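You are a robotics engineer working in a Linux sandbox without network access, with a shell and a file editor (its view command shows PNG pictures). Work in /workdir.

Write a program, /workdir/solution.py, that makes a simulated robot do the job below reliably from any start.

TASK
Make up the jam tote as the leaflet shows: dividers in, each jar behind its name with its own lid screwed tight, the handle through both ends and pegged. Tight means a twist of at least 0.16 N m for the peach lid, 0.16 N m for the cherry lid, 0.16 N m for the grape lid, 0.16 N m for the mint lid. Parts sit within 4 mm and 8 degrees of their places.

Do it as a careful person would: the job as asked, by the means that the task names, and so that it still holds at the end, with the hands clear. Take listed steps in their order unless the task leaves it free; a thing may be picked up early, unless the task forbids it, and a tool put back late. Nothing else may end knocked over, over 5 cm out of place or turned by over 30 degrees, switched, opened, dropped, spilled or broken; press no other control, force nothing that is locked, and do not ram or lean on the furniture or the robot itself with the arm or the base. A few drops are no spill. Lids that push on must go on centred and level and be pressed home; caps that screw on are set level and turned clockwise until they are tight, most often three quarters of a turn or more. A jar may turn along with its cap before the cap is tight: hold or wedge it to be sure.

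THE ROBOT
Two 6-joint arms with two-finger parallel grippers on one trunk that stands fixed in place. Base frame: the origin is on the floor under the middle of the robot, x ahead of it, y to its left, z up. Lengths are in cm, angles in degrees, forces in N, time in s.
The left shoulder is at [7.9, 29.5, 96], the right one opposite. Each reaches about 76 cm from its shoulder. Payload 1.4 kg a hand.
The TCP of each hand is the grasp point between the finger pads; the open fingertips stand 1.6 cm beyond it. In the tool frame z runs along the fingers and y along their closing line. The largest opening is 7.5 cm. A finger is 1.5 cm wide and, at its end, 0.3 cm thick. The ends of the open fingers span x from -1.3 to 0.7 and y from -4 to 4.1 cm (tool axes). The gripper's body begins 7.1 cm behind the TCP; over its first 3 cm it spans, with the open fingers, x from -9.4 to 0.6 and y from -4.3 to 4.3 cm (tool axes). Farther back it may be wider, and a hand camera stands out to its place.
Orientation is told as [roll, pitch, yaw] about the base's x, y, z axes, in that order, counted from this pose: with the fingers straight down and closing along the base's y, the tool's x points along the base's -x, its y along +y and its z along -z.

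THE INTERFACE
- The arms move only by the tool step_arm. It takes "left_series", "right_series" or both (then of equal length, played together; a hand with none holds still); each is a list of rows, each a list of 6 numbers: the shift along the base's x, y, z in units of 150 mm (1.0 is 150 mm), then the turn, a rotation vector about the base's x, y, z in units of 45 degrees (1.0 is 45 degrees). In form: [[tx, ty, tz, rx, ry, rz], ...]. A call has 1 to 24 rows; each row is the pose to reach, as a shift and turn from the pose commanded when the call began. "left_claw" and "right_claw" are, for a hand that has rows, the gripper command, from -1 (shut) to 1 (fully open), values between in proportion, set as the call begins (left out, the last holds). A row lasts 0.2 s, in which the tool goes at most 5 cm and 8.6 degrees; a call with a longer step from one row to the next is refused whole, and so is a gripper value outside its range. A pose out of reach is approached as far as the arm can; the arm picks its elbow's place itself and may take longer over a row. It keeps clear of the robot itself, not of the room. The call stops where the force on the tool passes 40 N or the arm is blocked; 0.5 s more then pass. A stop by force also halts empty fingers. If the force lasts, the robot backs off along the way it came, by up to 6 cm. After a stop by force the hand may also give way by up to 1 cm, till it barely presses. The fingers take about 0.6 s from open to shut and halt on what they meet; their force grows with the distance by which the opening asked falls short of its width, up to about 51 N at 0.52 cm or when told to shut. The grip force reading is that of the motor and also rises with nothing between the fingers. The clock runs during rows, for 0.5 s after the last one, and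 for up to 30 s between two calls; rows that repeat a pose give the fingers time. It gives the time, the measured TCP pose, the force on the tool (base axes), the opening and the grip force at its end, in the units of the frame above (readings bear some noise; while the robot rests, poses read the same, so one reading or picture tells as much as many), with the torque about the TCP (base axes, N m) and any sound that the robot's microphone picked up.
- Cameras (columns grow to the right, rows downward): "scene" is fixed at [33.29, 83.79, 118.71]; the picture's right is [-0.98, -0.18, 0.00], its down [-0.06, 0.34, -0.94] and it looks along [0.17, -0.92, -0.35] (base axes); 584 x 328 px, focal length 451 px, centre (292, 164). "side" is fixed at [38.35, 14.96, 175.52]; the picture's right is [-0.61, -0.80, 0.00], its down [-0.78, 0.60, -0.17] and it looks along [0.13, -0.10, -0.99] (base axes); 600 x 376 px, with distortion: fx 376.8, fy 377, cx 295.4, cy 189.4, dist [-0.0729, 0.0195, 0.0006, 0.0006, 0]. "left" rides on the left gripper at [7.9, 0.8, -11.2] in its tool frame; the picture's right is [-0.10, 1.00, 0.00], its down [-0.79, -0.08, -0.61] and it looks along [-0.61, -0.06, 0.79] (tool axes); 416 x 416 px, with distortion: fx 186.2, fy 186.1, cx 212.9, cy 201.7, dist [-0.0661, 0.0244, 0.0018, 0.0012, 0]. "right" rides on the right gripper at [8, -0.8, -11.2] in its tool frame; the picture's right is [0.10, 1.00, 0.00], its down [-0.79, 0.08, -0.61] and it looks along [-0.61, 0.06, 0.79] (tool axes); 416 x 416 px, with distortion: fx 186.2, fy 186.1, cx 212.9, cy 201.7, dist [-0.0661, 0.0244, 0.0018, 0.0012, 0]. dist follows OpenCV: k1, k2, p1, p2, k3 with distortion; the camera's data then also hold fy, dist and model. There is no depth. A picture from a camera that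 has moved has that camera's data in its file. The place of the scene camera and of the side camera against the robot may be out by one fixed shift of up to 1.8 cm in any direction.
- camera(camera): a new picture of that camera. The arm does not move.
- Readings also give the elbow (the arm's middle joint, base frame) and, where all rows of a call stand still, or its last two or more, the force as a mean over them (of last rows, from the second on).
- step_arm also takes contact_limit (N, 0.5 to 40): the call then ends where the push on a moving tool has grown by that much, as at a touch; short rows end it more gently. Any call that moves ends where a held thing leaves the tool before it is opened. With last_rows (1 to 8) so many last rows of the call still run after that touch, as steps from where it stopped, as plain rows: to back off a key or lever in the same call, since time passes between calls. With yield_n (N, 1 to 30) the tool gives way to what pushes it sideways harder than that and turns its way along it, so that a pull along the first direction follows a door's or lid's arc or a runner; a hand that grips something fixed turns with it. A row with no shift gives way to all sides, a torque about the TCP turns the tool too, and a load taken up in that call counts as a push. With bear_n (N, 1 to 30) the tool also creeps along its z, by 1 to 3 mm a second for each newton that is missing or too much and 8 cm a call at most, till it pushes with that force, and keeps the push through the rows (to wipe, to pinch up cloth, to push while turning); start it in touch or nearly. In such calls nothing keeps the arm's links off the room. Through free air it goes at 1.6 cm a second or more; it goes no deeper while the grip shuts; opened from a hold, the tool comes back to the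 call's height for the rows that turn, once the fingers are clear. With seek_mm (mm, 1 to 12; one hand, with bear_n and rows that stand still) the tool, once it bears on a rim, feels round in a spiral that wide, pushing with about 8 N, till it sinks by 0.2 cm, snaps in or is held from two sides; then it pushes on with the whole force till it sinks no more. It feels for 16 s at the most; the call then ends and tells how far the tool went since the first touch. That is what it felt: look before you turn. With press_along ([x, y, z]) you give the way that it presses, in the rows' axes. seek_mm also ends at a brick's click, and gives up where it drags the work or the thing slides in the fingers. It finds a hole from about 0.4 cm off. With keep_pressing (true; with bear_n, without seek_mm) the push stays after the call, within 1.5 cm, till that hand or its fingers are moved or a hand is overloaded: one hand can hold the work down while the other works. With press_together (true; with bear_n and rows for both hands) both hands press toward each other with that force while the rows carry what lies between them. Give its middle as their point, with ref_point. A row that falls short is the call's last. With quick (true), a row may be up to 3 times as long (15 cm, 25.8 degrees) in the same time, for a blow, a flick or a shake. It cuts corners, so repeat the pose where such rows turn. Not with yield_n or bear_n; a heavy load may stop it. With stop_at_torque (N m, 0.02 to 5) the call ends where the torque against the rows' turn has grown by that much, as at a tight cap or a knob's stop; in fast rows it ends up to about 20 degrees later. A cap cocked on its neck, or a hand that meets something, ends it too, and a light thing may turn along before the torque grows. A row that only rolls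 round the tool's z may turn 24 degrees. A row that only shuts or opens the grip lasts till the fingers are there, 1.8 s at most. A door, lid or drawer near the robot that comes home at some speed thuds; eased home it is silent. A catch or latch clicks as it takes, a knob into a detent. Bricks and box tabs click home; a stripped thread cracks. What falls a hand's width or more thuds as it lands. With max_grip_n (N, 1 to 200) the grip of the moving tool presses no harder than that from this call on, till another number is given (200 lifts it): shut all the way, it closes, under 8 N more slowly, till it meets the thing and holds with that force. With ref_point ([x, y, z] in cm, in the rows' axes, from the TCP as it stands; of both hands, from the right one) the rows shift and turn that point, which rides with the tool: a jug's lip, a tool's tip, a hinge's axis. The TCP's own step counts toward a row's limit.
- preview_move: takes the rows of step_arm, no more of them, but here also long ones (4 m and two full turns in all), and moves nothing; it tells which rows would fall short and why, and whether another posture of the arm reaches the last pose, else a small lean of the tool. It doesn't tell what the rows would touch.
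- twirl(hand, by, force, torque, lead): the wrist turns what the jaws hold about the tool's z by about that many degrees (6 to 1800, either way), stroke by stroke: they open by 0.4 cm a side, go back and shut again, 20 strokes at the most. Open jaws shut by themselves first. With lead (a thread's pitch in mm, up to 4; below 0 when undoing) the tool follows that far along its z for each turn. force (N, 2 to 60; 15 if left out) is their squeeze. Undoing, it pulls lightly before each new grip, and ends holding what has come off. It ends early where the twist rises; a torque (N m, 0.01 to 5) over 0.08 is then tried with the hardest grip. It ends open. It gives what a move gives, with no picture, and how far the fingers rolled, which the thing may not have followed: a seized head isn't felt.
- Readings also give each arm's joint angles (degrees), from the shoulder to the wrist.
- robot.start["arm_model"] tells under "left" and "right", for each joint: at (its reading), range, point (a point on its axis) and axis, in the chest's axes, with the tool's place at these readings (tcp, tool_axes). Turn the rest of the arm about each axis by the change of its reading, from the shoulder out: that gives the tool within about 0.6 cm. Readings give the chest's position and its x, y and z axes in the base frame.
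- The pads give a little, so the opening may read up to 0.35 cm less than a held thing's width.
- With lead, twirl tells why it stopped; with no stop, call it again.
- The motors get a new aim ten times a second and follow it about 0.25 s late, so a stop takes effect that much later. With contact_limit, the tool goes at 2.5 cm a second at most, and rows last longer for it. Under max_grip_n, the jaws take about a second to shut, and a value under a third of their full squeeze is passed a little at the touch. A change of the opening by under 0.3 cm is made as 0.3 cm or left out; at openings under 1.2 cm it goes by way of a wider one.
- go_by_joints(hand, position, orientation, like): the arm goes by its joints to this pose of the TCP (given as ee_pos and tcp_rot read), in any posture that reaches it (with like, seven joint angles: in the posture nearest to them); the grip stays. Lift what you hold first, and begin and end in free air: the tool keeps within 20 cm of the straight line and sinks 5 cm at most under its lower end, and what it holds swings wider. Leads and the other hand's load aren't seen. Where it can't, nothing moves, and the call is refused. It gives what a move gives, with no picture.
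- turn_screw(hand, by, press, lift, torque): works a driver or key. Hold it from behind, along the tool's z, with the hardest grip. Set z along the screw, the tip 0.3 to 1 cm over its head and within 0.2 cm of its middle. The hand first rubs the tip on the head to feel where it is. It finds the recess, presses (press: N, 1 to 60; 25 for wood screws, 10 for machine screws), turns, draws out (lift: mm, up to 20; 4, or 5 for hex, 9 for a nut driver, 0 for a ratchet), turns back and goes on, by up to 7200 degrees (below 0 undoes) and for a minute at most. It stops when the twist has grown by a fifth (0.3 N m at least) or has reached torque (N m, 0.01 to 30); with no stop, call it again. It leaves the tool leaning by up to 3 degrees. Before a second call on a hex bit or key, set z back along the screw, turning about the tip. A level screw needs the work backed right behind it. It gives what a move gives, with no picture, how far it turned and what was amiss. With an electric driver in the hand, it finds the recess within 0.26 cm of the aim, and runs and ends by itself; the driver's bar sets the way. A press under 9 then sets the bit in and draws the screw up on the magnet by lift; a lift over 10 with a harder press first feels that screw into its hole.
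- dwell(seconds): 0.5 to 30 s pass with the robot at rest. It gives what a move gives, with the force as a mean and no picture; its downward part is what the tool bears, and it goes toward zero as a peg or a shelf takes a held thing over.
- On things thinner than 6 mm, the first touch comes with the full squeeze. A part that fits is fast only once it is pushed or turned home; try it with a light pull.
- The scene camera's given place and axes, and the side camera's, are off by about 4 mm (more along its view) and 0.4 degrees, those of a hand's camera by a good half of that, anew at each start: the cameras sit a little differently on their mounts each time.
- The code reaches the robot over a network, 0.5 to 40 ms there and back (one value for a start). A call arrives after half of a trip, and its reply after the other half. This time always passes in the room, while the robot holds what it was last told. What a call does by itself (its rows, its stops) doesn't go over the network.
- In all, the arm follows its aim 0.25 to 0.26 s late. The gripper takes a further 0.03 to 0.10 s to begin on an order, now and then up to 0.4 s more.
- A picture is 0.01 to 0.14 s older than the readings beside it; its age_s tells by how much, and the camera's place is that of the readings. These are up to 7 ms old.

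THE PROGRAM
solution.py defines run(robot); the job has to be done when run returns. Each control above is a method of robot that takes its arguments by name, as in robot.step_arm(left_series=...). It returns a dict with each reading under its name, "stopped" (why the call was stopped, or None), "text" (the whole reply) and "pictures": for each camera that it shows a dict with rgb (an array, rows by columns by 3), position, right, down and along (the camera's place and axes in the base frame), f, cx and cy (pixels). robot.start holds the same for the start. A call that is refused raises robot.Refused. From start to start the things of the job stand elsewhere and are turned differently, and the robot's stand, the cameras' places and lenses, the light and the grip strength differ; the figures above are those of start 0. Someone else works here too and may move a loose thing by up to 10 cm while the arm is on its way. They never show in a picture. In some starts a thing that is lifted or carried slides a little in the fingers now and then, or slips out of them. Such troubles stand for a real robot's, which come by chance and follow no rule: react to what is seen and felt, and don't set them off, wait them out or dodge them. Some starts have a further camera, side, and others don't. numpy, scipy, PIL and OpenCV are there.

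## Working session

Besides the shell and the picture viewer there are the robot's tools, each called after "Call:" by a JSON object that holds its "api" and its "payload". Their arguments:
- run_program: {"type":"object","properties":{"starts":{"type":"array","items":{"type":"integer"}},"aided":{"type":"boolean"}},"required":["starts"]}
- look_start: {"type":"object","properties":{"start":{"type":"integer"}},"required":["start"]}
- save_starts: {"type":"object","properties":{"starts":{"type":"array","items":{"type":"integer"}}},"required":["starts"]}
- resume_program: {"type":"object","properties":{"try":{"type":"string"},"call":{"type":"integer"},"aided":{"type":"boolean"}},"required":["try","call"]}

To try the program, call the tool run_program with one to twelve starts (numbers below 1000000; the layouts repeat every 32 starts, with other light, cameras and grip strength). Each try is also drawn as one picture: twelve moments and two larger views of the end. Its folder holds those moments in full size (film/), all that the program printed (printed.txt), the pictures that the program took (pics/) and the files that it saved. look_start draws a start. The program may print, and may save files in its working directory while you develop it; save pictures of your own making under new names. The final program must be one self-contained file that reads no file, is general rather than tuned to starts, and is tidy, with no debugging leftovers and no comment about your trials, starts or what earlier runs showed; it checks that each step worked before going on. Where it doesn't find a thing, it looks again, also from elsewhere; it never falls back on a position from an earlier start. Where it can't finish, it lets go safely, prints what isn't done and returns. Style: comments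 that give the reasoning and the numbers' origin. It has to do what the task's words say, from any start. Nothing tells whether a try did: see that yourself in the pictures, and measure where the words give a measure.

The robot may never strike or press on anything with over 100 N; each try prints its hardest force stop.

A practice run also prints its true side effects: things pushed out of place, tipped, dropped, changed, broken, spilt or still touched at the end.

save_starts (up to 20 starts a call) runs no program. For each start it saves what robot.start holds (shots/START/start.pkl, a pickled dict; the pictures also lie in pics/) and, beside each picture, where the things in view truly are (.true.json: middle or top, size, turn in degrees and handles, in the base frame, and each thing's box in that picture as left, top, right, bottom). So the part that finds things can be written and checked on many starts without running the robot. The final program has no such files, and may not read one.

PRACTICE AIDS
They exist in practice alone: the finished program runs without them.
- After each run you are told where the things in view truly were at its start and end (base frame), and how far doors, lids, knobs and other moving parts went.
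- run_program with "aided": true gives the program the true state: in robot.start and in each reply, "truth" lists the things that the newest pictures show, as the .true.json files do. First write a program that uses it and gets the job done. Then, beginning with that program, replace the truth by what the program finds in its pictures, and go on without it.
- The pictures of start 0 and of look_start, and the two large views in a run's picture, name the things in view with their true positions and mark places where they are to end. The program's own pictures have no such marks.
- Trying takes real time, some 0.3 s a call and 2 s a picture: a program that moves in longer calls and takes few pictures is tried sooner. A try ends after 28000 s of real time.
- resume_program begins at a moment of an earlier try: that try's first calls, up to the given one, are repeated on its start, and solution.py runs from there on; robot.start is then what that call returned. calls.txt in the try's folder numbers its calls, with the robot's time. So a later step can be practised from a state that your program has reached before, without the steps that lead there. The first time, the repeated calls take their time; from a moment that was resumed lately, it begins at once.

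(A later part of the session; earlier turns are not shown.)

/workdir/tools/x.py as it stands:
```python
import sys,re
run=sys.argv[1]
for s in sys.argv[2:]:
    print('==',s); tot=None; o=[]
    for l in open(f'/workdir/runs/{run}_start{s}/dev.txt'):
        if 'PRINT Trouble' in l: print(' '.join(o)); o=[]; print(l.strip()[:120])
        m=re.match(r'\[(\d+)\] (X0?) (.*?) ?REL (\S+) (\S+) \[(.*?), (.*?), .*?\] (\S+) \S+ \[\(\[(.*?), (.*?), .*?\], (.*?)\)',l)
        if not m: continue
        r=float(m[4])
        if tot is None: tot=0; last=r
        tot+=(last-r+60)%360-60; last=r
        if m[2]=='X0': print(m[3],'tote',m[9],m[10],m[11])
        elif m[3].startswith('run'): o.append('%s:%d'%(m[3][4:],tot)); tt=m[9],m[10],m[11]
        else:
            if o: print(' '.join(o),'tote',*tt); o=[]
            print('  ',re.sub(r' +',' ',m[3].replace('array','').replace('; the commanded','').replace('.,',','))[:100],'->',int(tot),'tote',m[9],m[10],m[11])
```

Call:
{"api": "run_program", "payload": {"starts": [0,13,1,2,4,6,7,8,5,11,18,10], "aided": true}}

```text
start 0: the program ran to its end; ended at 211 s after 167 calls; force stops 0; side effects: none; picture: runs/042_start0/film.png
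truly, at the start (base frame, cm): divider middle [45.5, 13.5, 76.4], turned -90.0 degrees; divider middle [45.5, 8.5, 76.4], turned -90.0 degrees; peach jam jar middle [61.0, 28.5, 77.4], turned -90.0 degrees; cherry jam jar middle [45.0, 28.5, 77.4], turned -90.0 degrees; grape jam jar middle [53.0, 23.0, 77.4], turned -90.0 degrees; mint jam jar middle [67.5, 22.5, 77.4], turned -90.0 degrees; handle bar middle [67.5, 2.0, 76.6], turned -90.0 degrees; handle peg middle [45.5, 2.2, 76.6], turned -90.0 degrees; handle peg middle [45.5, -2.2, 76.6], turned -90.0 degrees; peach lid middle [53.0, -11.0, 75.4], turned -90.0 degrees; cherry lid middle [61.0, -16.5, 75.4], turned -90.0 degrees; grape lid middle [46.4, -9.5, 75.4], turned -173.0 degrees; mint lid middle [45.5, -16.8, 75.4], turned -90.0 degrees; wooden tote middle [56.0, 6.0, 81.1], turned -90.0 degrees; prep board middle [56.0, 6.0, 75.4], turned -90.0 degrees; orange t-shirt middle [61.1, 49.3, 77.2], its own corners (two of the hem, then the upper outer ends) [[61.6, 41.4, 74.1], [60.7, 48.6, 74.1], [70.9, 54.2, 74.1], [53.4, 43.8, 74.1]], the middle of its top edge [63.3, 57.7, 74.5], 21% lying open
truly, at the end (base frame, cm): divider middle [45.5, 13.5, 76.4], turned -90.0 degrees; divider middle [45.5, 8.5, 76.4], turned -90.0 degrees; peach jam jar middle [61.0, 28.5, 77.4], turned -90.0 degrees; cherry jam jar middle [45.0, 28.5, 77.4], turned -90.0 degrees; grape jam jar middle [52.7, 22.9, 77.4], turned -148.0 degrees; mint jam jar middle [67.5, 22.5, 77.4], turned -90.0 degrees; handle bar middle [67.5, 2.0, 76.6], turned -90.0 degrees; handle peg middle [45.5, 2.2, 76.6], turned -90.0 degrees; handle peg middle [45.5, -2.2, 76.6], turned -90.0 degrees; peach lid middle [53.0, -11.0, 75.4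], turned -90.0 degrees; cherry lid middle [61.0, -16.5, 75.4], turned -90.0 degrees; grape lid middle [52.7, 22.9, 79.7], turned -92.0 degrees; mint lid middle [45.5, -16.8, 75.4], turned -90.0 degrees; orange t-shirt middle [61.1, 49.3, 77.2], its own corners (two of the hem, then the upper outer ends) [[61.6, 41.4, 74.1], [60.7, 48.6, 74.1], [70.9, 54.2, 74.1], [53.4, 43.8, 74.1]], the middle of its top edge [63.3, 57.7, 74.5], 21% lying open; wooden tote middle [55.9, 5.5, 81.1], turned -90.0 degrees; prep board middle [56.0, 6.0, 75.4], turned -90.0 degrees
The tote is made up.

start 13: the program ran to its end; ended at 200 s after 155 calls; force stops 0; side effects: none; picture: runs/042_start13/film.png
truly, at the start (base frame, cm): divider middle [45.5, 13.5, 76.4], turned -90.0 degrees; divider middle [45.5, 8.5, 76.4], turned -90.0 degrees; peach jam jar middle [61.0, 28.5, 77.4], turned -90.0 degrees; cherry jam jar middle [45.0, 28.5, 77.4], turned -90.0 degrees; grape jam jar middle [54.0, 24.6, 77.4], turned -85.0 degrees; mint jam jar middle [67.5, 22.5, 77.4], turned -90.0 degrees; handle bar middle [67.5, 2.0, 76.6], turned -90.0 degrees; handle peg middle [45.5, 2.2, 76.6], turned -90.0 degrees; handle peg middle [45.5, -2.2, 76.6], turned -90.0 degrees; peach lid middle [52.1, -12.9, 75.4], turned -100.0 degrees; cherry lid middle [61.0, -16.5, 75.4], turned -90.0 degrees; grape lid middle [44.5, -9.0, 75.4], turned -90.0 degrees; mint lid middle [45.5, -16.8, 75.4], turned -90.0 degrees; wooden tote middle [56.0, 6.0, 81.1], turned -90.0 degrees; prep board middle [56.0, 6.0, 75.4], turned -90.0 degrees; orange t-shirt middle [61.1, 49.3, 77.2], its own corners (two of the hem, then the upper outer ends) [[61.6, 41.4, 74.1], [60.7,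 48.6, 74.1], [70.9, 54.2, 74.1], [53.4, 43.8, 74.1]], the middle of its top edge [63.3, 57.7, 74.5], 21% lying open
truly, at the end (base frame, cm): divider middle [45.5, 13.5, 76.4], turned -90.0 degrees; divider middle [45.5, 8.5, 76.4], turned -90.0 degrees; peach jam jar middle [61.0, 28.5, 77.4], turned -90.0 degrees; cherry jam jar middle [45.0, 28.5, 77.4], turned -90.0 degrees; grape jam jar middle [53.1, 24.1, 77.4], turned -145.0 degrees; mint jam jar middle [67.5, 22.5, 77.4], turned -90.0 degrees; handle bar middle [67.5, 2.0, 76.6], turned -90.0 degrees; handle peg middle [45.5, 2.2, 76.6], turned -90.0 degrees; handle peg middle [45.5, -2.2, 76.6], turned -90.0 degrees; peach lid middle [52.1, -12.9, 75.4], turned -100.0 degrees; cherry lid middle [61.0, -16.5, 75.4], turned -90.0 degrees; grape lid middle [53.1, 24.1, 79.7], turned -3.0 degrees; mint lid middle [45.5, -16.8, 75.4], turned -90.0 degrees; orange t-shirt middle [61.1, 49.3, 77.2], its own corners (two of the hem, then the upper outer ends) [[61.6, 41.4, 74.1], [60.7, 48.6, 74.1], [70.9, 54.2, 74.1], [53.4, 43.8, 74.1]], the middle of its top edge [63.3, 57.7, 74.5], 21% lying open; wooden tote middle [56.0, 6.0, 81.1], turned -90.0 degrees; prep board middle [56.0, 6.0, 75.4], turned -90.0 degrees
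The tote is made up.

start 1: the program ran to its end; ended at 439 s after 270 calls; force stops 0; side effects: none; picture: runs/042_start1/film.png
truly, at the start (base frame, cm): divider middle [45.5, 3.5, 76.4], turned -90.0 degrees; divider middle [45.5, -1.5, 76.4], turned -90.0 degrees; peach jam jar middle [61.0, 18.5, 77.4], turned -90.0 degrees; cherry jam jar middle [43.7, 17.3, 77.4], turned -106.0 degrees; grape jam jar middle [53.0, 13.0, 77.4], turned -90.0 degrees; mint jam jar middle [67.5, 12.5, 77.4], turned -90.0 degrees; handle bar middle [67.5, -8.0, 76.6], turned -90.0 degrees; handle peg middle [45.5, -7.8, 76.6], turned -90.0 degrees; handle peg middle [45.5, -12.2, 76.6], turned -90.0 degrees; peach lid middle [53.0, -21.0, 75.4], turned -90.0 degrees; cherry lid middle [61.0, -26.5, 75.4], turned -90.0 degrees; grape lid middle [44.5, -19.0, 75.4], turned -90.0 degrees; mint lid middle [45.5, -26.8, 75.4], turned -90.0 degrees; wooden tote middle [56.0, -4.0, 81.1], turned -90.0 degrees; prep board middle [56.0, -4.0, 75.4], turned -90.0 degrees; orange t-shirt middle [61.1, 39.3, 77.2], its own corners (two of the hem, then the upper outer ends) [[61.6, 31.4, 74.1], [60.7, 38.6, 74.1], [70.9, 44.2, 74.1], [53.4, 33.8, 74.1]], the middle of its top edge [63.3, 47.7, 74.5], 21% lying open
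truly, at the end (base frame, cm): divider middle [55.9, 0.9, 77.0], turned -90.0 degrees; divider middle [55.9, -9.6, 77.0], turned -90.0 degrees; peach jam jar middle [61.0, 18.5, 77.4], turned -90.0 degrees; cherry jam jar middle [43.7, 17.3, 77.4], turned -106.0 degrees; grape jam jar middle [53.0, 13.0, 77.4], turned -90.0 degrees; mint jam jar middle [56.0, -12.2, 78.0], turned 149.0 degrees; handle bar middle [67.5, -8.0, 76.6], turned -90.0 degrees; handle peg middle [45.5, -7.8, 76.6], turned -90.0 degrees; handle peg middle [45.5, -12.2, 76.6], turned -90.0 degrees; peach lid middle [53.0, -21.0, 75.4], turned -90.0 degrees; cherry lid middle [61.0, -26.5, 75.4], turned -90.0 degrees; grape lid middle [44.5, -19.0, 75.4], turned -90.0 degrees; mint lid middle [56.0, -12.2, 80.3], turned -6.0 degrees; orange t-shirt middle [61.1, 39.3, 77.2], its own corners (two of the hem, then the upper outer ends) [[61.6, 31.4, 74.1], [60.7, 38.6, 74.1], [70.9, 44.2, 74.1], [53.4, 33.8, 74.1]], the middle of its top edge [63.3, 47.7, 74.5], 21% lying open; wooden tote middle [55.9, -4.3, 81.1], turned -90.0 degrees; prep board middle [56.0, -4.0, 75.4], turned -90.0 degrees
The tote is made up.

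start 2: the program ran to its end; ended at 498 s after 305 calls; force stops 0; side effects: none; picture: runs/042_start2/film.png
truly, at the start (base frame, cm): divider middle [45.5, 3.5, 76.4], turned -90.0 degrees; divider middle [45.5, -1.5, 76.4], turned -90.0 degrees; peach jam jar middle [61.0, 18.5, 77.4], turned -90.0 degrees; cherry jam jar middle [45.0, 18.5, 77.4], turned -90.0 degrees; grape jam jar middle [53.1, 11.4, 77.4], turned 81.0 degrees; mint jam jar middle [67.5, 12.5, 77.4], turned -90.0 degrees; handle bar middle [67.5, -8.0, 76.6], turned -90.0 degrees; handle peg middle [45.5, -7.8, 76.6], turned -90.0 degrees; handle peg middle [45.5, -12.2, 76.6], turned -90.0 degrees; peach lid middle [53.0, -21.0, 75.4], turned -90.0 degrees; cherry lid middle [61.0, -26.5, 75.4], turned -90.0 degrees; grape lid middle [46.1, -20.1, 75.4], turned 139.0 degrees; mint lid middle [45.5, -26.8, 75.4], turned -90.0 degrees; wooden tote middle [56.0, -4.0, 81.1], turned -90.0 degrees; prep board middle [56.0, -4.0, 75.4], turned -90.0 degrees; orange t-shirt middle [61.1, 39.3, 77.2], its own corners (two of the hem, then the upper outer ends) [[61.6, 31.4, 74.1], [60.7, 38.6, 74.1], [70.9, 44.2, 74.1], [53.4, 33.8, 74.1]], the middle of its top edge [63.3, 47.7, 74.5], 21% lying open
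truly, at the end (base frame, cm): divider middle [55.8, 0.9, 77.0], turned -89.0 degrees; divider middle [56.0, -9.6, 77.0], turned -89.0 degrees; peach jam jar middle [61.0, 18.5, 77.4], turned -90.0 degrees; cherry jam jar middle [45.0, 18.5, 77.4], turned -90.0 degrees; grape jam jar middle [53.1, 11.4, 77.4], turned 81.0 degrees; mint jam jar middle [56.4, -12.4, 78.0], turned 173.0 degrees; handle bar middle [67.5, -8.0, 76.6], turned -90.0 degrees; handle peg middle [45.5, -7.8, 76.6], turned -90.0 degrees; handle peg middle [45.5, -12.2, 76.6], turned -90.0 degrees; peach lid middle [53.0, -21.0, 75.4], turned -90.0 degrees; cherry lid middle [61.0, -26.5, 75.4], turned -90.0 degrees; grape lid middle [46.1, -20.1, 75.4], turned 139.0 degrees; mint lid middle [56.4, -12.4, 80.3], turned 41.0 degrees; orange t-shirt middle [61.1, 39.3, 77.2], its own corners (two of the hem, then the upper outer ends) [[61.6, 31.4, 74.1], [60.7, 38.6, 74.1], [70.9, 44.2, 74.1], [53.4, 33.8, 74.1]], the middle of its top edge [63.3, 47.7, 74.5], 21% lying open; wooden tote middle [55.9, -4.4, 81.1], turned -89.0 degrees; prep board middle [56.0, -4.0, 75.4], turned -90.0 degrees
The tote is made up.

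start 4: the program ran to its end; ended at 488 s after 293 calls; force stops 0; side effects: none; picture: runs/042_start4/film.png
truly, at the start (base frame, cm): divider middle [45.5, 3.5, 76.4], turned -90.0 degrees; divider middle [45.5, -1.5, 76.4], turned -90.0 degrees; peach jam jar middle [61.0, 18.5, 77.4], turned -90.0 degrees; cherry jam jar middle [45.0, 18.5, 77.4], turned -90.0 degrees; grape jam jar middle [53.9, 11.6, 77.4], turned -111.0 degrees; mint jam jar middle [68.2, 11.8, 77.4], turned -31.0 degrees; handle bar middle [67.5, -8.0, 76.6], turned -90.0 degrees; handle peg middle [45.2, -6.1, 76.6], turned -98.0 degrees; handle peg middle [45.5, -12.2, 76.6], turned -90.0 degrees; peach lid middle [53.0, -21.0, 75.4], turned -90.0 degrees; cherry lid middle [61.0, -26.5, 75.4], turned -90.0 degrees; grape lid middle [44.5, -19.0, 75.4], turned -90.0 degrees; mint lid middle [45.5, -26.8, 75.4], turned -90.0 degrees; wooden tote middle [56.0, -4.0, 81.1], turned -90.0 degrees; prep board middle [56.0, -4.0, 75.4], turned -90.0 degrees; orange t-shirt middle [61.1, 39.3, 77.2], its own corners (two of the hem, then the upper outer ends) [[61.6, 31.4, 74.1], [60.7, 38.6, 74.1], [70.9, 44.2, 74.1], [53.4, 33.8, 74.1]], the middle of its top edge [63.3, 47.7, 74.5], 21% lying open
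truly, at the end (base frame, cm): divider middle [55.3, 1.7, 77.0], turned -90.0 degrees; divider middle [55.2, -8.8, 77.0], turned -89.0 degrees; peach jam jar middle [61.0, 18.5, 77.4], turned -90.0 degrees; cherry jam jar middle [45.0, 18.5, 77.4], turned -90.0 degrees; grape jam jar middle [53.9, 11.6, 77.4], turned -111.0 degrees; mint jam jar middle [55.3, -11.2, 78.0], turned -125.0 degrees; handle bar middle [67.5, -8.0, 76.6], turned -90.0 degrees; handle peg middle [45.2, -4.6, 75.5], turned 178.0 degrees; handle peg middle [45.5, -12.2, 76.6], turned -90.0 degrees; peach lid middle [53.0, -21.0, 75.4], turned -90.0 degrees; cherry lid middle [61.0, -26.5, 75.4], turned -90.0 degrees; grape lid middle [44.5, -19.0, 75.4], turned -90.0 degrees; mint lid middle [55.3, -11.2, 80.3], turned -92.0 degrees; orange t-shirt middle [61.1, 39.3, 77.2], its own corners (two of the hem, then the upper outer ends) [[61.6, 31.4, 74.1], [60.7, 38.6, 74.1], [70.9, 44.2, 74.1], [53.4, 33.8, 74.1]], the middle of its top edge [63.3, 47.7, 74.5], 21% lying open; wooden tote middle [55.2, -3.5, 81.1], turned -89.0 degrees
The tote is made up.

start 6: the program ran to its end; ended at 492 s after 299 calls; force stops 0; side effects: none; picture: runs/042_start6/film.png
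truly, at the start (base frame, cm): divider middle [45.5, 3.5, 76.4], turned -90.0 degrees; divider middle [45.5, -1.5, 76.4], turned -90.0 degrees; peach jam jar middle [62.2, 18.3, 77.4], turned -177.0 degrees; cherry jam jar middle [45.0, 18.5, 77.4], turned -90.0 degrees; grape jam jar middle [53.0, 13.0, 77.4], turned -90.0 degrees; mint jam jar middle [67.5, 12.5, 77.4], turned -90.0 degrees; handle bar middle [67.5, -8.0, 76.6], turned -90.0 degrees; handle peg middle [45.5, -7.8, 76.6], turned -90.0 degrees; handle peg middle [45.5, -12.2, 76.6], turned -90.0 degrees; peach lid middle [53.0, -21.0, 75.4], turned -90.0 degrees; cherry lid middle [61.0, -26.5, 75.4], turned -90.0 degrees; grape lid middle [45.7, -17.3, 75.4], turned -62.0 degrees; mint lid middle [45.5, -26.8, 75.4], turned -90.0 degrees; wooden tote middle [56.0, -4.0, 81.1], turned -90.0 degrees; orange t-shirt middle [61.1, 39.3, 77.2], its own corners (two of the hem, then the upper outer ends) [[61.6, 31.4, 74.1], [60.7, 38.6, 74.1], [70.9, 44.2, 74.1], [53.4, 33.8, 74.1]], the middle of its top edge [63.3, 47.7, 74.5], 21% lying open; prep board middle [56.0, -4.0, 75.4], turned -90.0 degrees
truly, at the end (base frame, cm): divider middle [55.4, 1.6, 77.0], turned -90.0 degrees; divider middle [55.6, -8.9, 77.0], turned -89.0 degrees; peach jam jar middle [62.2, 18.3, 77.4], turned -177.0 degrees; cherry jam jar middle [45.0, 18.5, 77.4], turned -90.0 degrees; grape jam jar middle [53.0, 13.0, 77.4], turned -90.0 degrees; mint jam jar middle [55.8, -11.4, 78.0], turned 171.0 degrees; handle bar middle [67.5, -8.0, 76.6], turned -90.0 degrees; handle peg middle [45.5, -7.8, 76.6], turned -90.0 degrees; handle peg middle [45.5, -12.2, 76.6], turned -90.0 degrees; peach lid middle [53.0, -21.0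, 75.4], turned -90.0 degrees; cherry lid middle [61.0, -26.5, 75.4], turned -90.0 degrees; grape lid middle [45.7, -17.3, 75.4], turned -62.0 degrees; mint lid middle [55.8, -11.4, 80.3], turned 52.0 degrees; orange t-shirt middle [61.1, 39.3, 77.2], its own corners (two of the hem, then the upper outer ends) [[61.6, 31.4, 74.1], [60.7, 38.6, 74.1], [70.9, 44.2, 74.1], [53.4, 33.8, 74.1]], the middle of its top edge [63.3, 47.7, 74.5], 21% lying open; wooden tote middle [55.5, -3.7, 81.1], turned -89.0 degrees; prep board middle [56.0, -4.0, 75.4], turned -90.0 degrees
Trouble (screw the mint lid tight): the left hand met something
The tote is made up.

start 7: the program ran to its end; ended at 480 s after 295 calls; force stops 0; side effects: none; picture: runs/042_start7/film.png
truly, at the start (base frame, cm): divider middle [45.5, 3.5, 76.4], turned -90.0 degrees; divider middle [45.5, -1.5, 76.4], turned -90.0 degrees; peach jam jar middle [61.0, 18.5, 77.4], turned -90.0 degrees; cherry jam jar middle [45.0, 18.5, 77.4], turned -90.0 degrees; grape jam jar middle [53.0, 13.0, 77.4], turned -90.0 degrees; mint jam jar middle [67.5, 12.5, 77.4], turned -90.0 degrees; handle bar middle [67.5, -8.0, 76.6], turned -90.0 degrees; handle peg middle [45.5, -7.8, 76.6], turned -90.0 degrees; handle peg middle [45.5, -12.2, 76.6], turned -90.0 degrees; peach lid middle [53.0, -21.0, 75.4], turned -90.0 degrees; cherry lid middle [61.0, -26.5, 75.4], turned -90.0 degrees; grape lid middle [43.6, -19.8, 75.4], turned -85.0 degrees; mint lid middle [45.5, -26.8, 75.4], turned -90.0 degrees; wooden tote middle [56.0, -4.0, 81.1], turned -90.0 degrees; prep board middle [56.0, -4.0, 75.4], turned -90.0 degrees; orange t-shirt middle [61.1, 39.3, 77.2], its own corners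 (two of the hem, then the upper outer ends) [[61.6, 31.4, 74.1], [60.7, 38.6, 74.1], [70.9, 44.2, 74.1], [53.4, 33.8, 74.1]], the middle of its top edge [63.3, 47.7, 74.5], 21% lying open
truly, at the end (base frame, cm): divider middle [55.5, 1.6, 77.0], turned -90.0 degrees; divider middle [55.7, -8.9, 77.0], turned -90.0 degrees; peach jam jar middle [61.0, 18.5, 77.4], turned -90.0 degrees; cherry jam jar middle [45.0, 18.5, 77.4], turned -90.0 degrees; grape jam jar middle [53.0, 13.0, 77.4], turned -90.0 degrees; mint jam jar middle [55.7, -11.3, 78.0], turned 166.0 degrees; handle bar middle [67.5, -8.0, 76.6], turned -90.0 degrees; handle peg middle [45.5, -7.8, 76.6], turned -90.0 degrees; handle peg middle [45.5, -12.2, 76.6], turned -90.0 degrees; peach lid middle [53.0, -21.0, 75.4], turned -90.0 degrees; cherry lid middle [61.0, -26.5, 75.4], turned -90.0 degrees; grape lid middle [43.6, -19.8, 75.4], turned -85.0 degrees; mint lid middle [55.7, -11.3, 80.3], turned 30.0 degrees; orange t-shirt middle [61.1, 39.3, 77.2], its own corners (two of the hem, then the upper outer ends) [[61.6, 31.4, 74.1], [60.7, 38.6, 74.1], [70.9, 44.2, 74.1], [53.4, 33.8, 74.1]], the middle of its top edge [63.3, 47.7, 74.5], 21% lying open; wooden tote middle [55.6, -3.7, 81.1], turned -90.0 degrees; prep board middle [56.0, -4.0, 75.4], turned -90.0 degrees
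The tote is made up.

start 8: the program ran to its end; ended at 574 s after 342 calls; force stops 0; side effects: none; picture: runs/042_start8/film.png
truly, at the start (base frame, cm): divider middle [45.5, 3.5, 76.4], turned -90.0 degrees; divider middle [45.5, -1.5, 76.4], turned -90.0 degrees; peach jam jar middle [61.0, 18.5, 77.4], turned -90.0 degrees; cherry jam jar middle [46.8, 20.1, 77.4], turned 71.0 degrees; grape jam jar middle [53.0, 13.0, 77.4], turned -90.0 degrees; mint jam jar middle [67.5, 12.5, 77.4], turned -90.0 degrees; handle bar middle [67.5, -8.0, 76.6], turned -90.0 degrees; handle peg middle [46.5, -6.0, 76.6], turned 25.0 degrees; handle peg middle [45.5, -12.2, 76.6], turned -90.0 degrees; peach lid middle [53.0, -21.0, 75.4], turned -90.0 degrees; cherry lid middle [61.0, -26.5, 75.4], turned -90.0 degrees; grape lid middle [44.5, -19.0, 75.4], turned -90.0 degrees; mint lid middle [45.5, -26.8, 75.4], turned -90.0 degrees; orange t-shirt middle [61.1, 39.3, 77.2], its own corners (two of the hem, then the upper outer ends) [[61.6, 31.4, 74.1], [60.7, 38.6, 74.1], [70.9, 44.2, 74.1], [53.4, 33.8, 74.1]], the middle of its top edge [63.3, 47.7, 74.5], 21% lying open
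truly, at the end (base frame, cm): divider middle [55.6, 1.3, 77.0], turned -91.0 degrees; divider middle [55.5, -9.2, 77.0], turned -91.0 degrees; peach jam jar middle [61.0, 18.5, 77.4], turned -90.0 degrees; cherry jam jar middle [46.8, 20.1, 77.4], turned 71.0 degrees; grape jam jar middle [53.0, 13.0, 77.4], turned -90.0 degrees; mint jam jar middle [55.5, -11.5, 78.0], turned 142.0 degrees; handle bar middle [67.5, -8.0, 76.6], turned -90.0 degrees; handle peg middle [46.8, -4.6, 75.5], turned 3.0 degrees; handle peg middle [45.5, -12.2, 76.6], turned -90.0 degrees; peach lid middle [53.0, -21.0, 75.4], turned -90.0 degrees; cherry lid middle [61.0, -26.5, 75.4], turned -90.0 degrees; grape lid middle [44.5, -19.0, 75.4], turned -90.0 degrees; mint lid middle [55.5, -11.5, 80.3], turned 6.0 degrees; orange t-shirt middle [61.1, 39.3, 77.2], its own corners (two of the hem, then the upper outer ends) [[61.6, 31.4, 74.1], [60.7, 38.6, 74.1], [70.9, 44.2, 74.1], [53.4, 33.8, 74.1]], the middle of its top edge [63.3, 47.7, 74.5], 21% lying open; wooden tote middle [55.5, -3.9, 81.1], turned -91.0 degrees; prep board middle [56.0, -4.0, 75.4], turned -90.0 degrees
Trouble (put the right divider in): the divider does not go in
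The tote is made up.

start 5: the program ran to its end; ended at 587 s after 337 calls; force stops 0; side effects: none; picture: runs/042_start5/film.png
truly, at the start (base frame, cm): divider middle [45.5, 3.5, 76.4], turned -90.0 degrees; divider middle [45.5, -1.5, 76.4], turned -90.0 degrees; peach jam jar middle [61.0, 18.5, 77.4], turned -90.0 degrees; cherry jam jar middle [45.0, 18.5, 77.4], turned -90.0 degrees; grape jam jar middle [53.0, 13.0, 77.4], turned -90.0 degrees; mint jam jar middle [67.5, 12.5, 77.4], turned -90.0 degrees; handle bar middle [67.5, -8.0, 76.6], turned -90.0 degrees; handle peg middle [44.9, -5.9, 76.6], turned -75.0 degrees; handle peg middle [45.5, -12.2, 76.6], turned -90.0 degrees; peach lid middle [53.0, -21.0, 75.4], turned -90.0 degrees; cherry lid middle [61.0, -26.5, 75.4], turned -90.0 degrees; grape lid middle [43.2, -18.3, 75.4], turned -60.0 degrees; mint lid middle [45.5, -26.8, 75.4], turned -90.0 degrees; orange t-shirt middle [61.1, 39.3, 77.2], its own corners (two of the hem, then the upper outer ends) [[61.6, 31.4, 74.1], [60.7, 38.6, 74.1], [70.9, 44.2, 74.1], [53.4, 33.8, 74.1]], the middle of its top edge [63.3, 47.7, 74.5], 21% lying open
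truly, at the end (base frame, cm): divider middle [55.7, 1.3, 77.0], turned -90.0 degrees; divider middle [55.9, -9.2, 77.0], turned -90.0 degrees; peach jam jar middle [55.6, 3.7, 78.0], turned -20.0 degrees; cherry jam jar middle [55.8, -1.4, 78.0], turned -81.0 degrees; grape jam jar middle [55.8, -6.7, 78.0], turned -110.0 degrees; mint jam jar middle [55.9, -11.8, 78.0], turned -125.0 degrees; handle bar middle [67.5, -8.0, 76.6], turned -90.0 degrees; handle peg middle [44.6, -4.6, 75.5], turned 5.0 degrees; handle peg middle [45.5, -12.2, 76.6], turned -90.0 degrees; peach lid middle [55.6, 3.7, 80.3], turned -131.0 degrees; cherry lid middle [61.0, -26.5, 75.4], turned -90.0 degrees; grape lid middle [43.2, -18.3, 75.4], turned -60.0 degrees; mint lid middle [45.5, -26.8, 75.4], turned -90.0 degrees; orange t-shirt middle [61.1, 39.3, 77.2], its own corners (two of the hem, then the upper outer ends) [[61.6, 31.4, 74.1], [60.7, 38.6, 74.1], [70.9, 44.2, 74.1], [53.4, 33.8, 74.1]], the middle of its top edge [63.3, 47.7, 74.5], 21% lying open; wooden tote middle [55.8, -3.9, 81.1], turned -90.0 degrees; prep board middle [56.0, -4.0, 75.4], turned -90.0 degrees
The tote is made up.

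start 11: the program ran to its end; ended at 591 s after 349 calls; force stops 1, the hardest at 40 N; side effects: none; picture: runs/042_start11/film.png
truly, at the start (base frame, cm): divider middle [45.5, 3.5, 76.4], turned -90.0 degrees; divider middle [45.5, -1.5, 76.4], turned -90.0 degrees; peach jam jar middle [60.7, 19.9, 77.4], turned -177.0 degrees; cherry jam jar middle [45.0, 18.5, 77.4], turned -90.0 degrees; grape jam jar middle [53.0, 13.0, 77.4], turned -90.0 degrees; mint jam jar middle [67.5, 12.5, 77.4], turned -90.0 degrees; handle bar middle [67.5, -8.0, 76.6], turned -90.0 degrees; handle peg middle [45.5, -7.8, 76.6], turned -90.0 degrees; handle peg middle [49.0, -13.7, 75.4], turned -61.0 degrees; peach lid middle [54.3, -19.8, 75.4], turned 57.0 degrees; cherry lid middle [61.0, -26.5, 75.4], turned -90.0 degrees; grape lid middle [44.5, -19.0, 75.4], turned -90.0 degrees; mint lid middle [45.5, -26.8, 75.4], turned -90.0 degrees; orange t-shirt middle [61.1, 39.3, 77.2], its own corners (two of the hem, then the upper outer ends) [[61.6, 31.4, 74.1], [60.7, 38.6, 74.1], [70.9, 44.2, 74.1], [53.4, 33.8, 74.1]], the middle of its top edge [63.3, 47.7, 74.5], 21% lying open; wooden tote middle [56.0, -4.0, 81.1], turned -90.0 degrees; prep board middle [56.0, -4.0, 75.4], turned -90.0 degrees
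truly, at the end (base frame, cm): divider middle [55.7, 1.2, 77.0], turned -90.0 degrees; divider middle [55.7, -9.3, 77.0], turned -90.0 degrees; peach jam jar middle [55.5, 3.6, 78.0], turned -114.0 degrees; cherry jam jar middle [55.8, -1.2, 78.0], turned -77.0 degrees; grape jam jar middle [55.7, -6.7, 78.0], turned -116.0 degrees; mint jam jar middle [55.9, -11.9, 78.0], turned -119.0 degrees; handle bar middle [67.5, -8.0, 76.6], turned -90.0 degrees; handle peg middle [45.5, -7.8, 76.6], turned -90.0 degrees; handle peg middle [49.0, -13.7, 75.4], turned -61.0 degrees; peach lid middle [55.5, 3.6, 80.3], turned -24.0 degrees; cherry lid middle [61.0, -26.5, 75.4], turned -90.0 degrees; grape lid middle [44.5, -19.0, 75.4], turned -90.0 degrees; mint lid middle [45.5, -26.8, 75.4], turned -90.0 degrees; orange t-shirt middle [61.1, 39.3, 77.2], its own corners (two of the hem, then the upper outer ends) [[61.6, 31.4, 74.1], [60.7, 38.6, 74.1], [70.9, 44.2, 74.1], [53.4, 33.8, 74.1]], the middle of its top edge [63.3, 47.7, 74.5], 21% lying open; wooden tote middle [55.8, -4.0, 81.1], turned -90.0 degrees; prep board middle [56.0, -4.0, 75.4], turned -90.0 degrees
The tote is made up.

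start 18: the program ran to its end; ended at 623 s after 373 calls; force stops 0; side effects: none; picture: runs/042_start18/film.png
truly, at the start (base frame, cm): divider middle [45.5, 8.5, 76.4], turned -90.0 degrees; divider middle [45.5, 3.5, 76.4], turned -90.0 degrees; peach jam jar middle [61.0, 23.5, 77.4], turned -90.0 degrees; cherry jam jar middle [46.9, 21.7, 77.4], turned 88.0 degrees; grape jam jar middle [53.0, 18.0, 77.4], turned -90.0 degrees; mint jam jar middle [67.0, 16.3, 77.4], turned -11.0 degrees; handle bar middle [67.5, -3.0, 76.6], turned -90.0 degrees; handle peg middle [47.1, -3.2, 76.6], turned -32.0 degrees; handle peg middle [45.5, -7.2, 76.6], turned -90.0 degrees; peach lid middle [52.2, -17.7, 75.4], turned -50.0 degrees; cherry lid middle [61.0, -21.5, 75.4], turned -90.0 degrees; grape lid middle [44.5, -14.0, 75.4], turned -90.0 degrees; mint lid middle [45.5, -21.8, 75.4], turned -90.0 degrees; orange t-shirt middle [61.1, 44.3, 77.2], its own corners (two of the hem, then the upper outer ends) [[61.6, 36.4, 74.1], [60.7, 43.6, 74.1], [70.9, 49.2, 74.1], [53.4, 38.8, 74.1]], the middle of its top edge [63.3, 52.7, 74.5], 21% lying open
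truly, at the end (base frame, cm): divider middle [56.0, 6.2, 77.0], turned -91.0 degrees; divider middle [55.9, -4.4, 77.0], turned -90.0 degrees; peach jam jar middle [56.2, 9.1, 78.0], turned -162.0 degrees; cherry jam jar middle [56.1, 3.5, 78.0], turned 88.0 degrees; grape jam jar middle [55.9, -1.7, 78.0], turned -131.0 degrees; mint jam jar middle [56.1, -6.9, 78.0], turned -114.0 degrees; handle bar middle [67.5, -3.0, 76.6], turned -90.0 degrees; handle peg middle [48.7, -3.3, 75.5], turned -90.0 degrees; handle peg middle [45.5, -7.2, 76.6], turned -90.0 degrees; peach lid middle [52.2, -17.7, 75.4], turned -50.0 degrees; cherry lid middle [61.0, -21.5, 75.4], turned -90.0 degrees; grape lid middle [44.5, -14.0, 75.4], turned -90.0 degrees; mint lid middle [56.1, -6.9, 80.3], turned 5.0 degrees; orange t-shirt middle [61.1, 44.3, 77.2], its own corners (two of the hem, then the upper outer ends) [[61.6, 36.4, 74.1], [60.7, 43.6, 74.1], [70.9, 49.2, 74.1], [53.4, 38.8, 74.1]], the middle of its top edge [63.3, 52.7, 74.5], 21% lying open
The tote is made up.

start 10: the program ran to its end; ended at 459 s after 281 calls; force stops 0; side effects: none; picture: runs/042_start10/film.png
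truly, at the start (base frame, cm): divider middle [45.5, -1.5, 76.4], turned -90.0 degrees; divider middle [45.5, -6.5, 76.4], turned -90.0 degrees; peach jam jar middle [61.0, 13.5, 77.4], turned -90.0 degrees; cherry jam jar middle [43.1, 15.3, 77.4], turned 81.0 degrees; grape jam jar middle [53.0, 8.0, 77.4], turned -90.0 degrees; mint jam jar middle [67.5, 7.5, 77.4], turned -90.0 degrees; handle bar middle [67.5, -13.0, 76.6], turned -90.0 degrees; handle peg middle [45.5, -12.8, 76.6], turned -90.0 degrees; handle peg middle [45.5, -17.2, 76.6], turned -90.0 degrees; peach lid middle [53.0, -26.0, 75.4], turned -90.0 degrees; cherry lid middle [61.0, -31.5, 75.4], turned -90.0 degrees; grape lid middle [44.5, -24.0, 75.4], turned -90.0 degrees; mint lid middle [45.5, -31.8, 75.4], turned -90.0 degrees; wooden tote middle [56.0, -9.0, 81.1], turned -90.0 degrees; prep board middle [56.0, -9.0, 75.4], turned -90.0 degrees; orange t-shirt middle [61.1, 34.3, 77.2], its own corners (two of the hem, then the upper outer ends) [[61.6, 26.4, 74.1], [60.7, 33.6, 74.1], [70.9, 39.2, 74.1], [53.4, 28.8, 74.1]], the middle of its top edge [63.3, 42.7, 74.5], 21% lying open
truly, at the end (base frame, cm): divider middle [55.7, -3.9, 77.0], turned -92.0 degrees; divider middle [55.6, -14.4, 77.0], turned -91.0 degrees; peach jam jar middle [61.0, 13.5, 77.4], turned -90.0 degrees; cherry jam jar middle [43.1, 15.3, 77.4], turned 81.0 degrees; grape jam jar middle [44.8, 7.2, 77.4], turned -87.0 degrees; mint jam jar middle [55.2, -16.9, 78.0], turned 151.0 degrees; handle bar middle [67.5, -13.0, 76.6], turned -90.0 degrees; handle peg middle [45.5, -12.8, 76.6], turned -90.0 degrees; handle peg middle [45.5, -17.2, 76.6], turned -90.0 degrees; peach lid middle [53.0, -26.0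, 75.4], turned -90.0 degrees; cherry lid middle [61.0, -31.5, 75.4], turned -90.0 degrees; grape lid middle [44.5, -24.0, 75.4], turned -90.0 degrees; mint lid middle [55.2, -16.9, 80.3], turned -129.0 degrees; orange t-shirt middle [61.1, 34.3, 77.2], its own corners (two of the hem, then the upper outer ends) [[61.6, 26.4, 74.1], [60.7, 33.6, 74.1], [70.9, 39.2, 74.1], [53.4, 28.8, 74.1]], the middle of its top edge [63.3, 42.7, 74.5], 21% lying open; wooden tote middle [55.6, -9.2, 81.1], turned -91.0 degrees; prep board middle [56.0, -9.0, 75.4], turned -90.0 degrees
The tote is made up.
```

```bash
cd /workdir && python3 tools/x.py 042 1 2 4 6 7 8 5 11 18 10 2>&1 | cut -c1-260
```

```text
== 1
mint left 55 -47.5 -70.0 tote 55.9 -4.0 -90.0
23:20 46:40 68:60 91:81 114:104 137:125 159:147 182:168 205:190 228:211 250:232 273:248 295:252 318:255 tote 55.9 -4.1 -90.0
   25 V3 10 2.0 [] stopped in row 7 (left hand): the arm was blocked; the comma -> 257 tote 55.9 -4.1 -90.0
   25 V3 10 2.0 [] stopped in row 7 (left hand): the arm was blocked; the comma -> 261 tote 55.9 -4.1 -90.0
   25 V3 10 2.0 [] stopped in row 7 (left hand): the arm was blocked; the comma -> 265 tote 56.0 -4.1 -90.0
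   25 V3 11 1.9 [] stopped in row 7 (left hand): the arm was blocked; the comma -> 270 tote 55.9 -4.3 -90.0
   28 V3 10 1.8 [] stopped in row 7 (left hand): the arm was blocked; the comma -> 269 tote 55.9 -4.3 -89.0
   28 V3 8 1.9 [] stopped in row 7 (left hand): the arm was blocked; the comma -> 269 tote 55.9 -4.3 -90.0
== 2
mint left 55 -50.0 -70.0 tote 55.9 -4.0 -90.0
20:18 40:33 60:50 81:70 101:89 122:108 142:127 162:147 182:165 203:185 223:203 243:223 263:240 283:248 303:253 tote 55.8 -4.1 -91.0
   25 V3 10 1.9 [] stopped in row 7 (left hand): the arm was blocked; the comma -> 256 tote 55.8 -4.1 -91.0
   25 V3 10 1.7 [] stopped in row 7 (left hand): the arm was blocked; the comma -> 263 tote 55.8 -4.1 -90.0
   25 V3 10 1.9 [] stopped in row 7 (left hand): the arm was blocked; the comma -> 263 tote 55.8 -4.2 -90.0
   25 V3 9 1.8 [] stopped in row 6 (left hand): the arm was blocked; the comma -> 263 tote 55.9 -4.3 -89.0
   28 V3 9 1.7 [] stopped in row 6 (left hand): the arm was blocked; the comma -> 268 tote 55.9 -4.4 -89.0
   28 V3 8 1.8 [] stopped in row 6 (left hand): the arm was blocked; the comma -> 270 tote 55.9 -4.4 -89.0
== 4
mint left 55 -50.0 -70.0 tote 55.8 -4.0 -90.0
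20:14 39:29 59:45 80:64 99:83 120:101 140:120 160:140 180:159 200:177 220:197 241:216 261:235 280:247 301:253 tote 55.8 -4.0 -90.0
   25 V4 6 1.9 [] stopped in row 7 (left hand): the arm was blocked; the comma -> 255 tote 55.8 -4.0 -90.0
   25 V4 7 2.0 [] stopped in row 7 (left hand): the arm was blocked; the comma -> 257 tote 55.8 -4.0 -90.0
   25 V4 6 1.9 [] stopped in row 7 (left hand): the arm was blocked; the comma -> 256 tote 55.8 -4.0 -90.0
   25 V4 8 1.9 [] stopped in row 7 (left hand): the arm was blocked; the comma -> 256 tote 55.8 -4.0 -90.0
   28 V4 8 1.8 [] stopped in row 7 (left hand): the arm was blocked; the comma -> 260 tote 55.5 -3.8 -90.0
   28 V4 8 1.7 [] stopped in row 6 (left hand): the arm was blocked; the comma -> 259 tote 55.2 -3.5 -89.0
== 6

[148] PRINT Trouble (screw the mint lid tight): the left hand met something
mint left 55 -50.0 -70.0 tote 55.9 -4.0 -90.0
20:16 40:33 60:46 80:63 100:82 120:101 140:120 161:138 181:157 201:176 222:195 242:214 262:233 283:249 302:252 tote 55.9 -4.0 -90.0
   25 V4 7 2.0 [] stopped in row 7 (left hand): the arm was blocked; the comma -> 259 tote 55.9 -4.0 -90.0
   25 V4 7 2.0 [] stopped in row 7 (left hand): the arm was blocked; the comma -> 259 tote 55.9 -4.0 -90.0
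   25 V4 8 1.9 [] stopped in row 7 (left hand): the arm was blocked; the comma -> 259 tote 55.9 -4.0 -90.0
   25 V4 7 1.9 [] stopped in row 7 (left hand): the arm was blocked; the comma -> 259 tote 55.9 -4.0 -90.0
   28 V4 6 1.8 [] stopped in row 7 (left hand): the arm was blocked; the comma -> 259 tote 55.8 -3.9 -90.0
   28 V4 8 1.7 [] stopped in row 6 (left hand): the arm was blocked; the comma -> 260 tote 55.5 -3.7 -89.0
== 7
mint left 55 -50.0 -70.0 tote 55.9 -3.9 -90.0
20:16 41:31 61:46 81:65 101:84 122:102 142:121 163:139 183:158 203:176 224:195 244:215 264:233 284:247 304:252 tote 55.9 -3.9 -90.0
   25 V5 10 1.8 [] stopped in row 7 (left hand): the arm was blocked; the comma -> 257 tote 55.9 -3.9 -90.0
   25 V5 9 1.8 [] stopped in row 7 (left hand): the arm was blocked; the comma -> 258 tote 55.9 -3.9 -90.0
   25 V5 9 1.8 [] stopped in row 6 (left hand): the arm was blocked; the comma -> 259 tote 55.9 -3.9 -90.0
   25 V5 10 1.8 [] stopped in row 7 (left hand): the arm was blocked; the comma -> 258 tote 55.9 -3.9 -90.0
   28 V5 9 1.7 [] stopped in row 6 (left hand): the arm was blocked; the comma -> 259 tote 55.8 -3.8 -90.0
   28 V5 9 1.7 [] stopped in row 6 (left hand): the arm was blocked; the comma -> 262 tote 55.6 -3.7 -90.0
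== 8

[105] PRINT Trouble (put the right divider in): the divider does not go in
mint left 55 -50.0 -72.5 tote 55.7 -4.1 -92.0
23:19 45:37 68:58 91:80 114:102 136:122 159:144 181:164 204:186 227:208 250:229 273:248 296:256 319:257 tote 55.7 -4.0 -92.0
   25 V5 12 1.7 [] stopped in row 7 (left hand): the arm was blocked; the comma -> 260 tote 55.7 -4.1 -92.0
   25 V5 10 1.8 [] stopped in row 6 (left hand): the arm was blocked; the comma -> 260 tote 55.7 -4.1 -92.0
   25 V5 11 1.7 [] stopped in row 6 (left hand): the arm was blocked; the comma -> 262 tote 55.7 -4.1 -92.0
   25 V5 12 1.8 [] stopped in row 7 (left hand): the arm was blocked; the comma -> 262 tote 55.7 -4.1 -92.0
   28 V5 10 1.7 [] stopped in row 6 (left hand): the arm was blocked; the comma -> 262 tote 55.7 -4.0 -92.0
   28 V5 9 1.7 [] stopped in row 6 (left hand): the arm was blocked; the comma -> 262 tote 55.5 -3.9 -91.0
== 5
peach right 45 75.0 50.0 tote 55.9 -3.9 -90.0
25:16 51:38 76:61 101:84 126:108 151:132 176:155 201:180 227:203 252:227 277:248 302:255 tote 55.8 -3.9 -90.0
   25 V4 26 2.5 []  -> 263 tote 55.8 -3.9 -90.0
   25 V4 25 2.5 []  -> 270 tote 55.8 -3.9 -90.0
   25 V4 26 2.5 []  -> 270 tote 55.8 -3.9 -90.0
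   25 V4 25 2.5 []  -> 270 tote 55.8 -3.9 -90.0
   28 V4 25 2.7 []  -> 270 tote 55.8 -3.9 -90.0
   28 V4 26 2.7 []  -> 270 tote 55.8 -3.9 -90.0
== 11
peach right 45 75.0 50.0 tote 55.8 -4.0 -90.0
26:14 51:36 76:59 101:83 127:106 152:129 177:152 202:176 227:196 253:221 278:243 303:254 tote 55.8 -4.0 -90.0
   25 V3 25 2.3 []  -> 265 tote 55.8 -4.0 -90.0
   25 V3 25 2.4 []  -> 265 tote 55.8 -4.0 -90.0
   25 V3 25 2.3 []  -> 267 tote 55.8 -4.0 -90.0
   25 V3 25 2.3 []  -> 269 tote 55.8 -4.0 -90.0
   28 V3 25 2.6 []  -> 269 tote 55.8 -4.0 -90.0
   28 V3 26 2.6 []  -> 269 tote 55.8 -4.0 -90.0
== 18
mint left 50 -50.0 -72.5 tote 55.9 0.9 -90.0
23:19 45:36 68:58 91:78 114:100 137:120 159:142 182:163 204:182 227:204 250:225 272:246 294:251 316:251 tote 55.9 0.9 -90.0
   25 V4 9 1.8 [] stopped in row 7 (left hand): the arm was blocked; the comma -> 254 tote 55.9 0.9 -90.0
   25 V4 12 1.8 [] stopped in row 7 (left hand): the arm was blocked; the comma -> 257 tote 55.9 0.9 -90.0
   25 V4 10 1.8 [] stopped in row 7 (left hand): the arm was blocked; the comma -> 259 tote 55.9 0.9 -90.0
   25 V4 11 1.8 [] stopped in row 7 (left hand): the arm was blocked; the comma -> 264 tote 55.9 0.9 -90.0
   28 V4 5 1.9 [] stopped in row 7 (left hand): the arm was blocked; the comma -> 264 tote 55.9 0.9 -90.0
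   28 V4 6 1.9 [] stopped in row 7 (left hand): the arm was blocked; the comma -> 263 tote 55.9 0.9 -90.0
== 10
mint right 45 -47.5 -67.5 tote 55.9 -9.1 -90.0
20:19 40:34 61:51 80:69 101:87 121:105 141:123 161:141 182:159 202:177 222:196 243:214 263:232 283:248 303:258 tote 55.7 -9.2 -91.0
   25 V5 20 2.5 []  -> 268 tote 55.7 -9.2 -91.0
   25 V5 21 2.6 []  -> 270 tote 55.6 -9.2 -91.0
   25 V5 20 2.5 []  -> 269 tote 55.6 -9.2 -91.0
   25 V5 21 2.6 []  -> 269 tote 55.6 -9.2 -91.0
   28 V5 14 1.7 [] stopped in row 7 (right hand): the arm was blocked; the comm -> 269 tote 55.6 -9.2 -91.0
   28 V5 21 2.5 []  -> 270 tote 55.6 -9.2 -91.0
```

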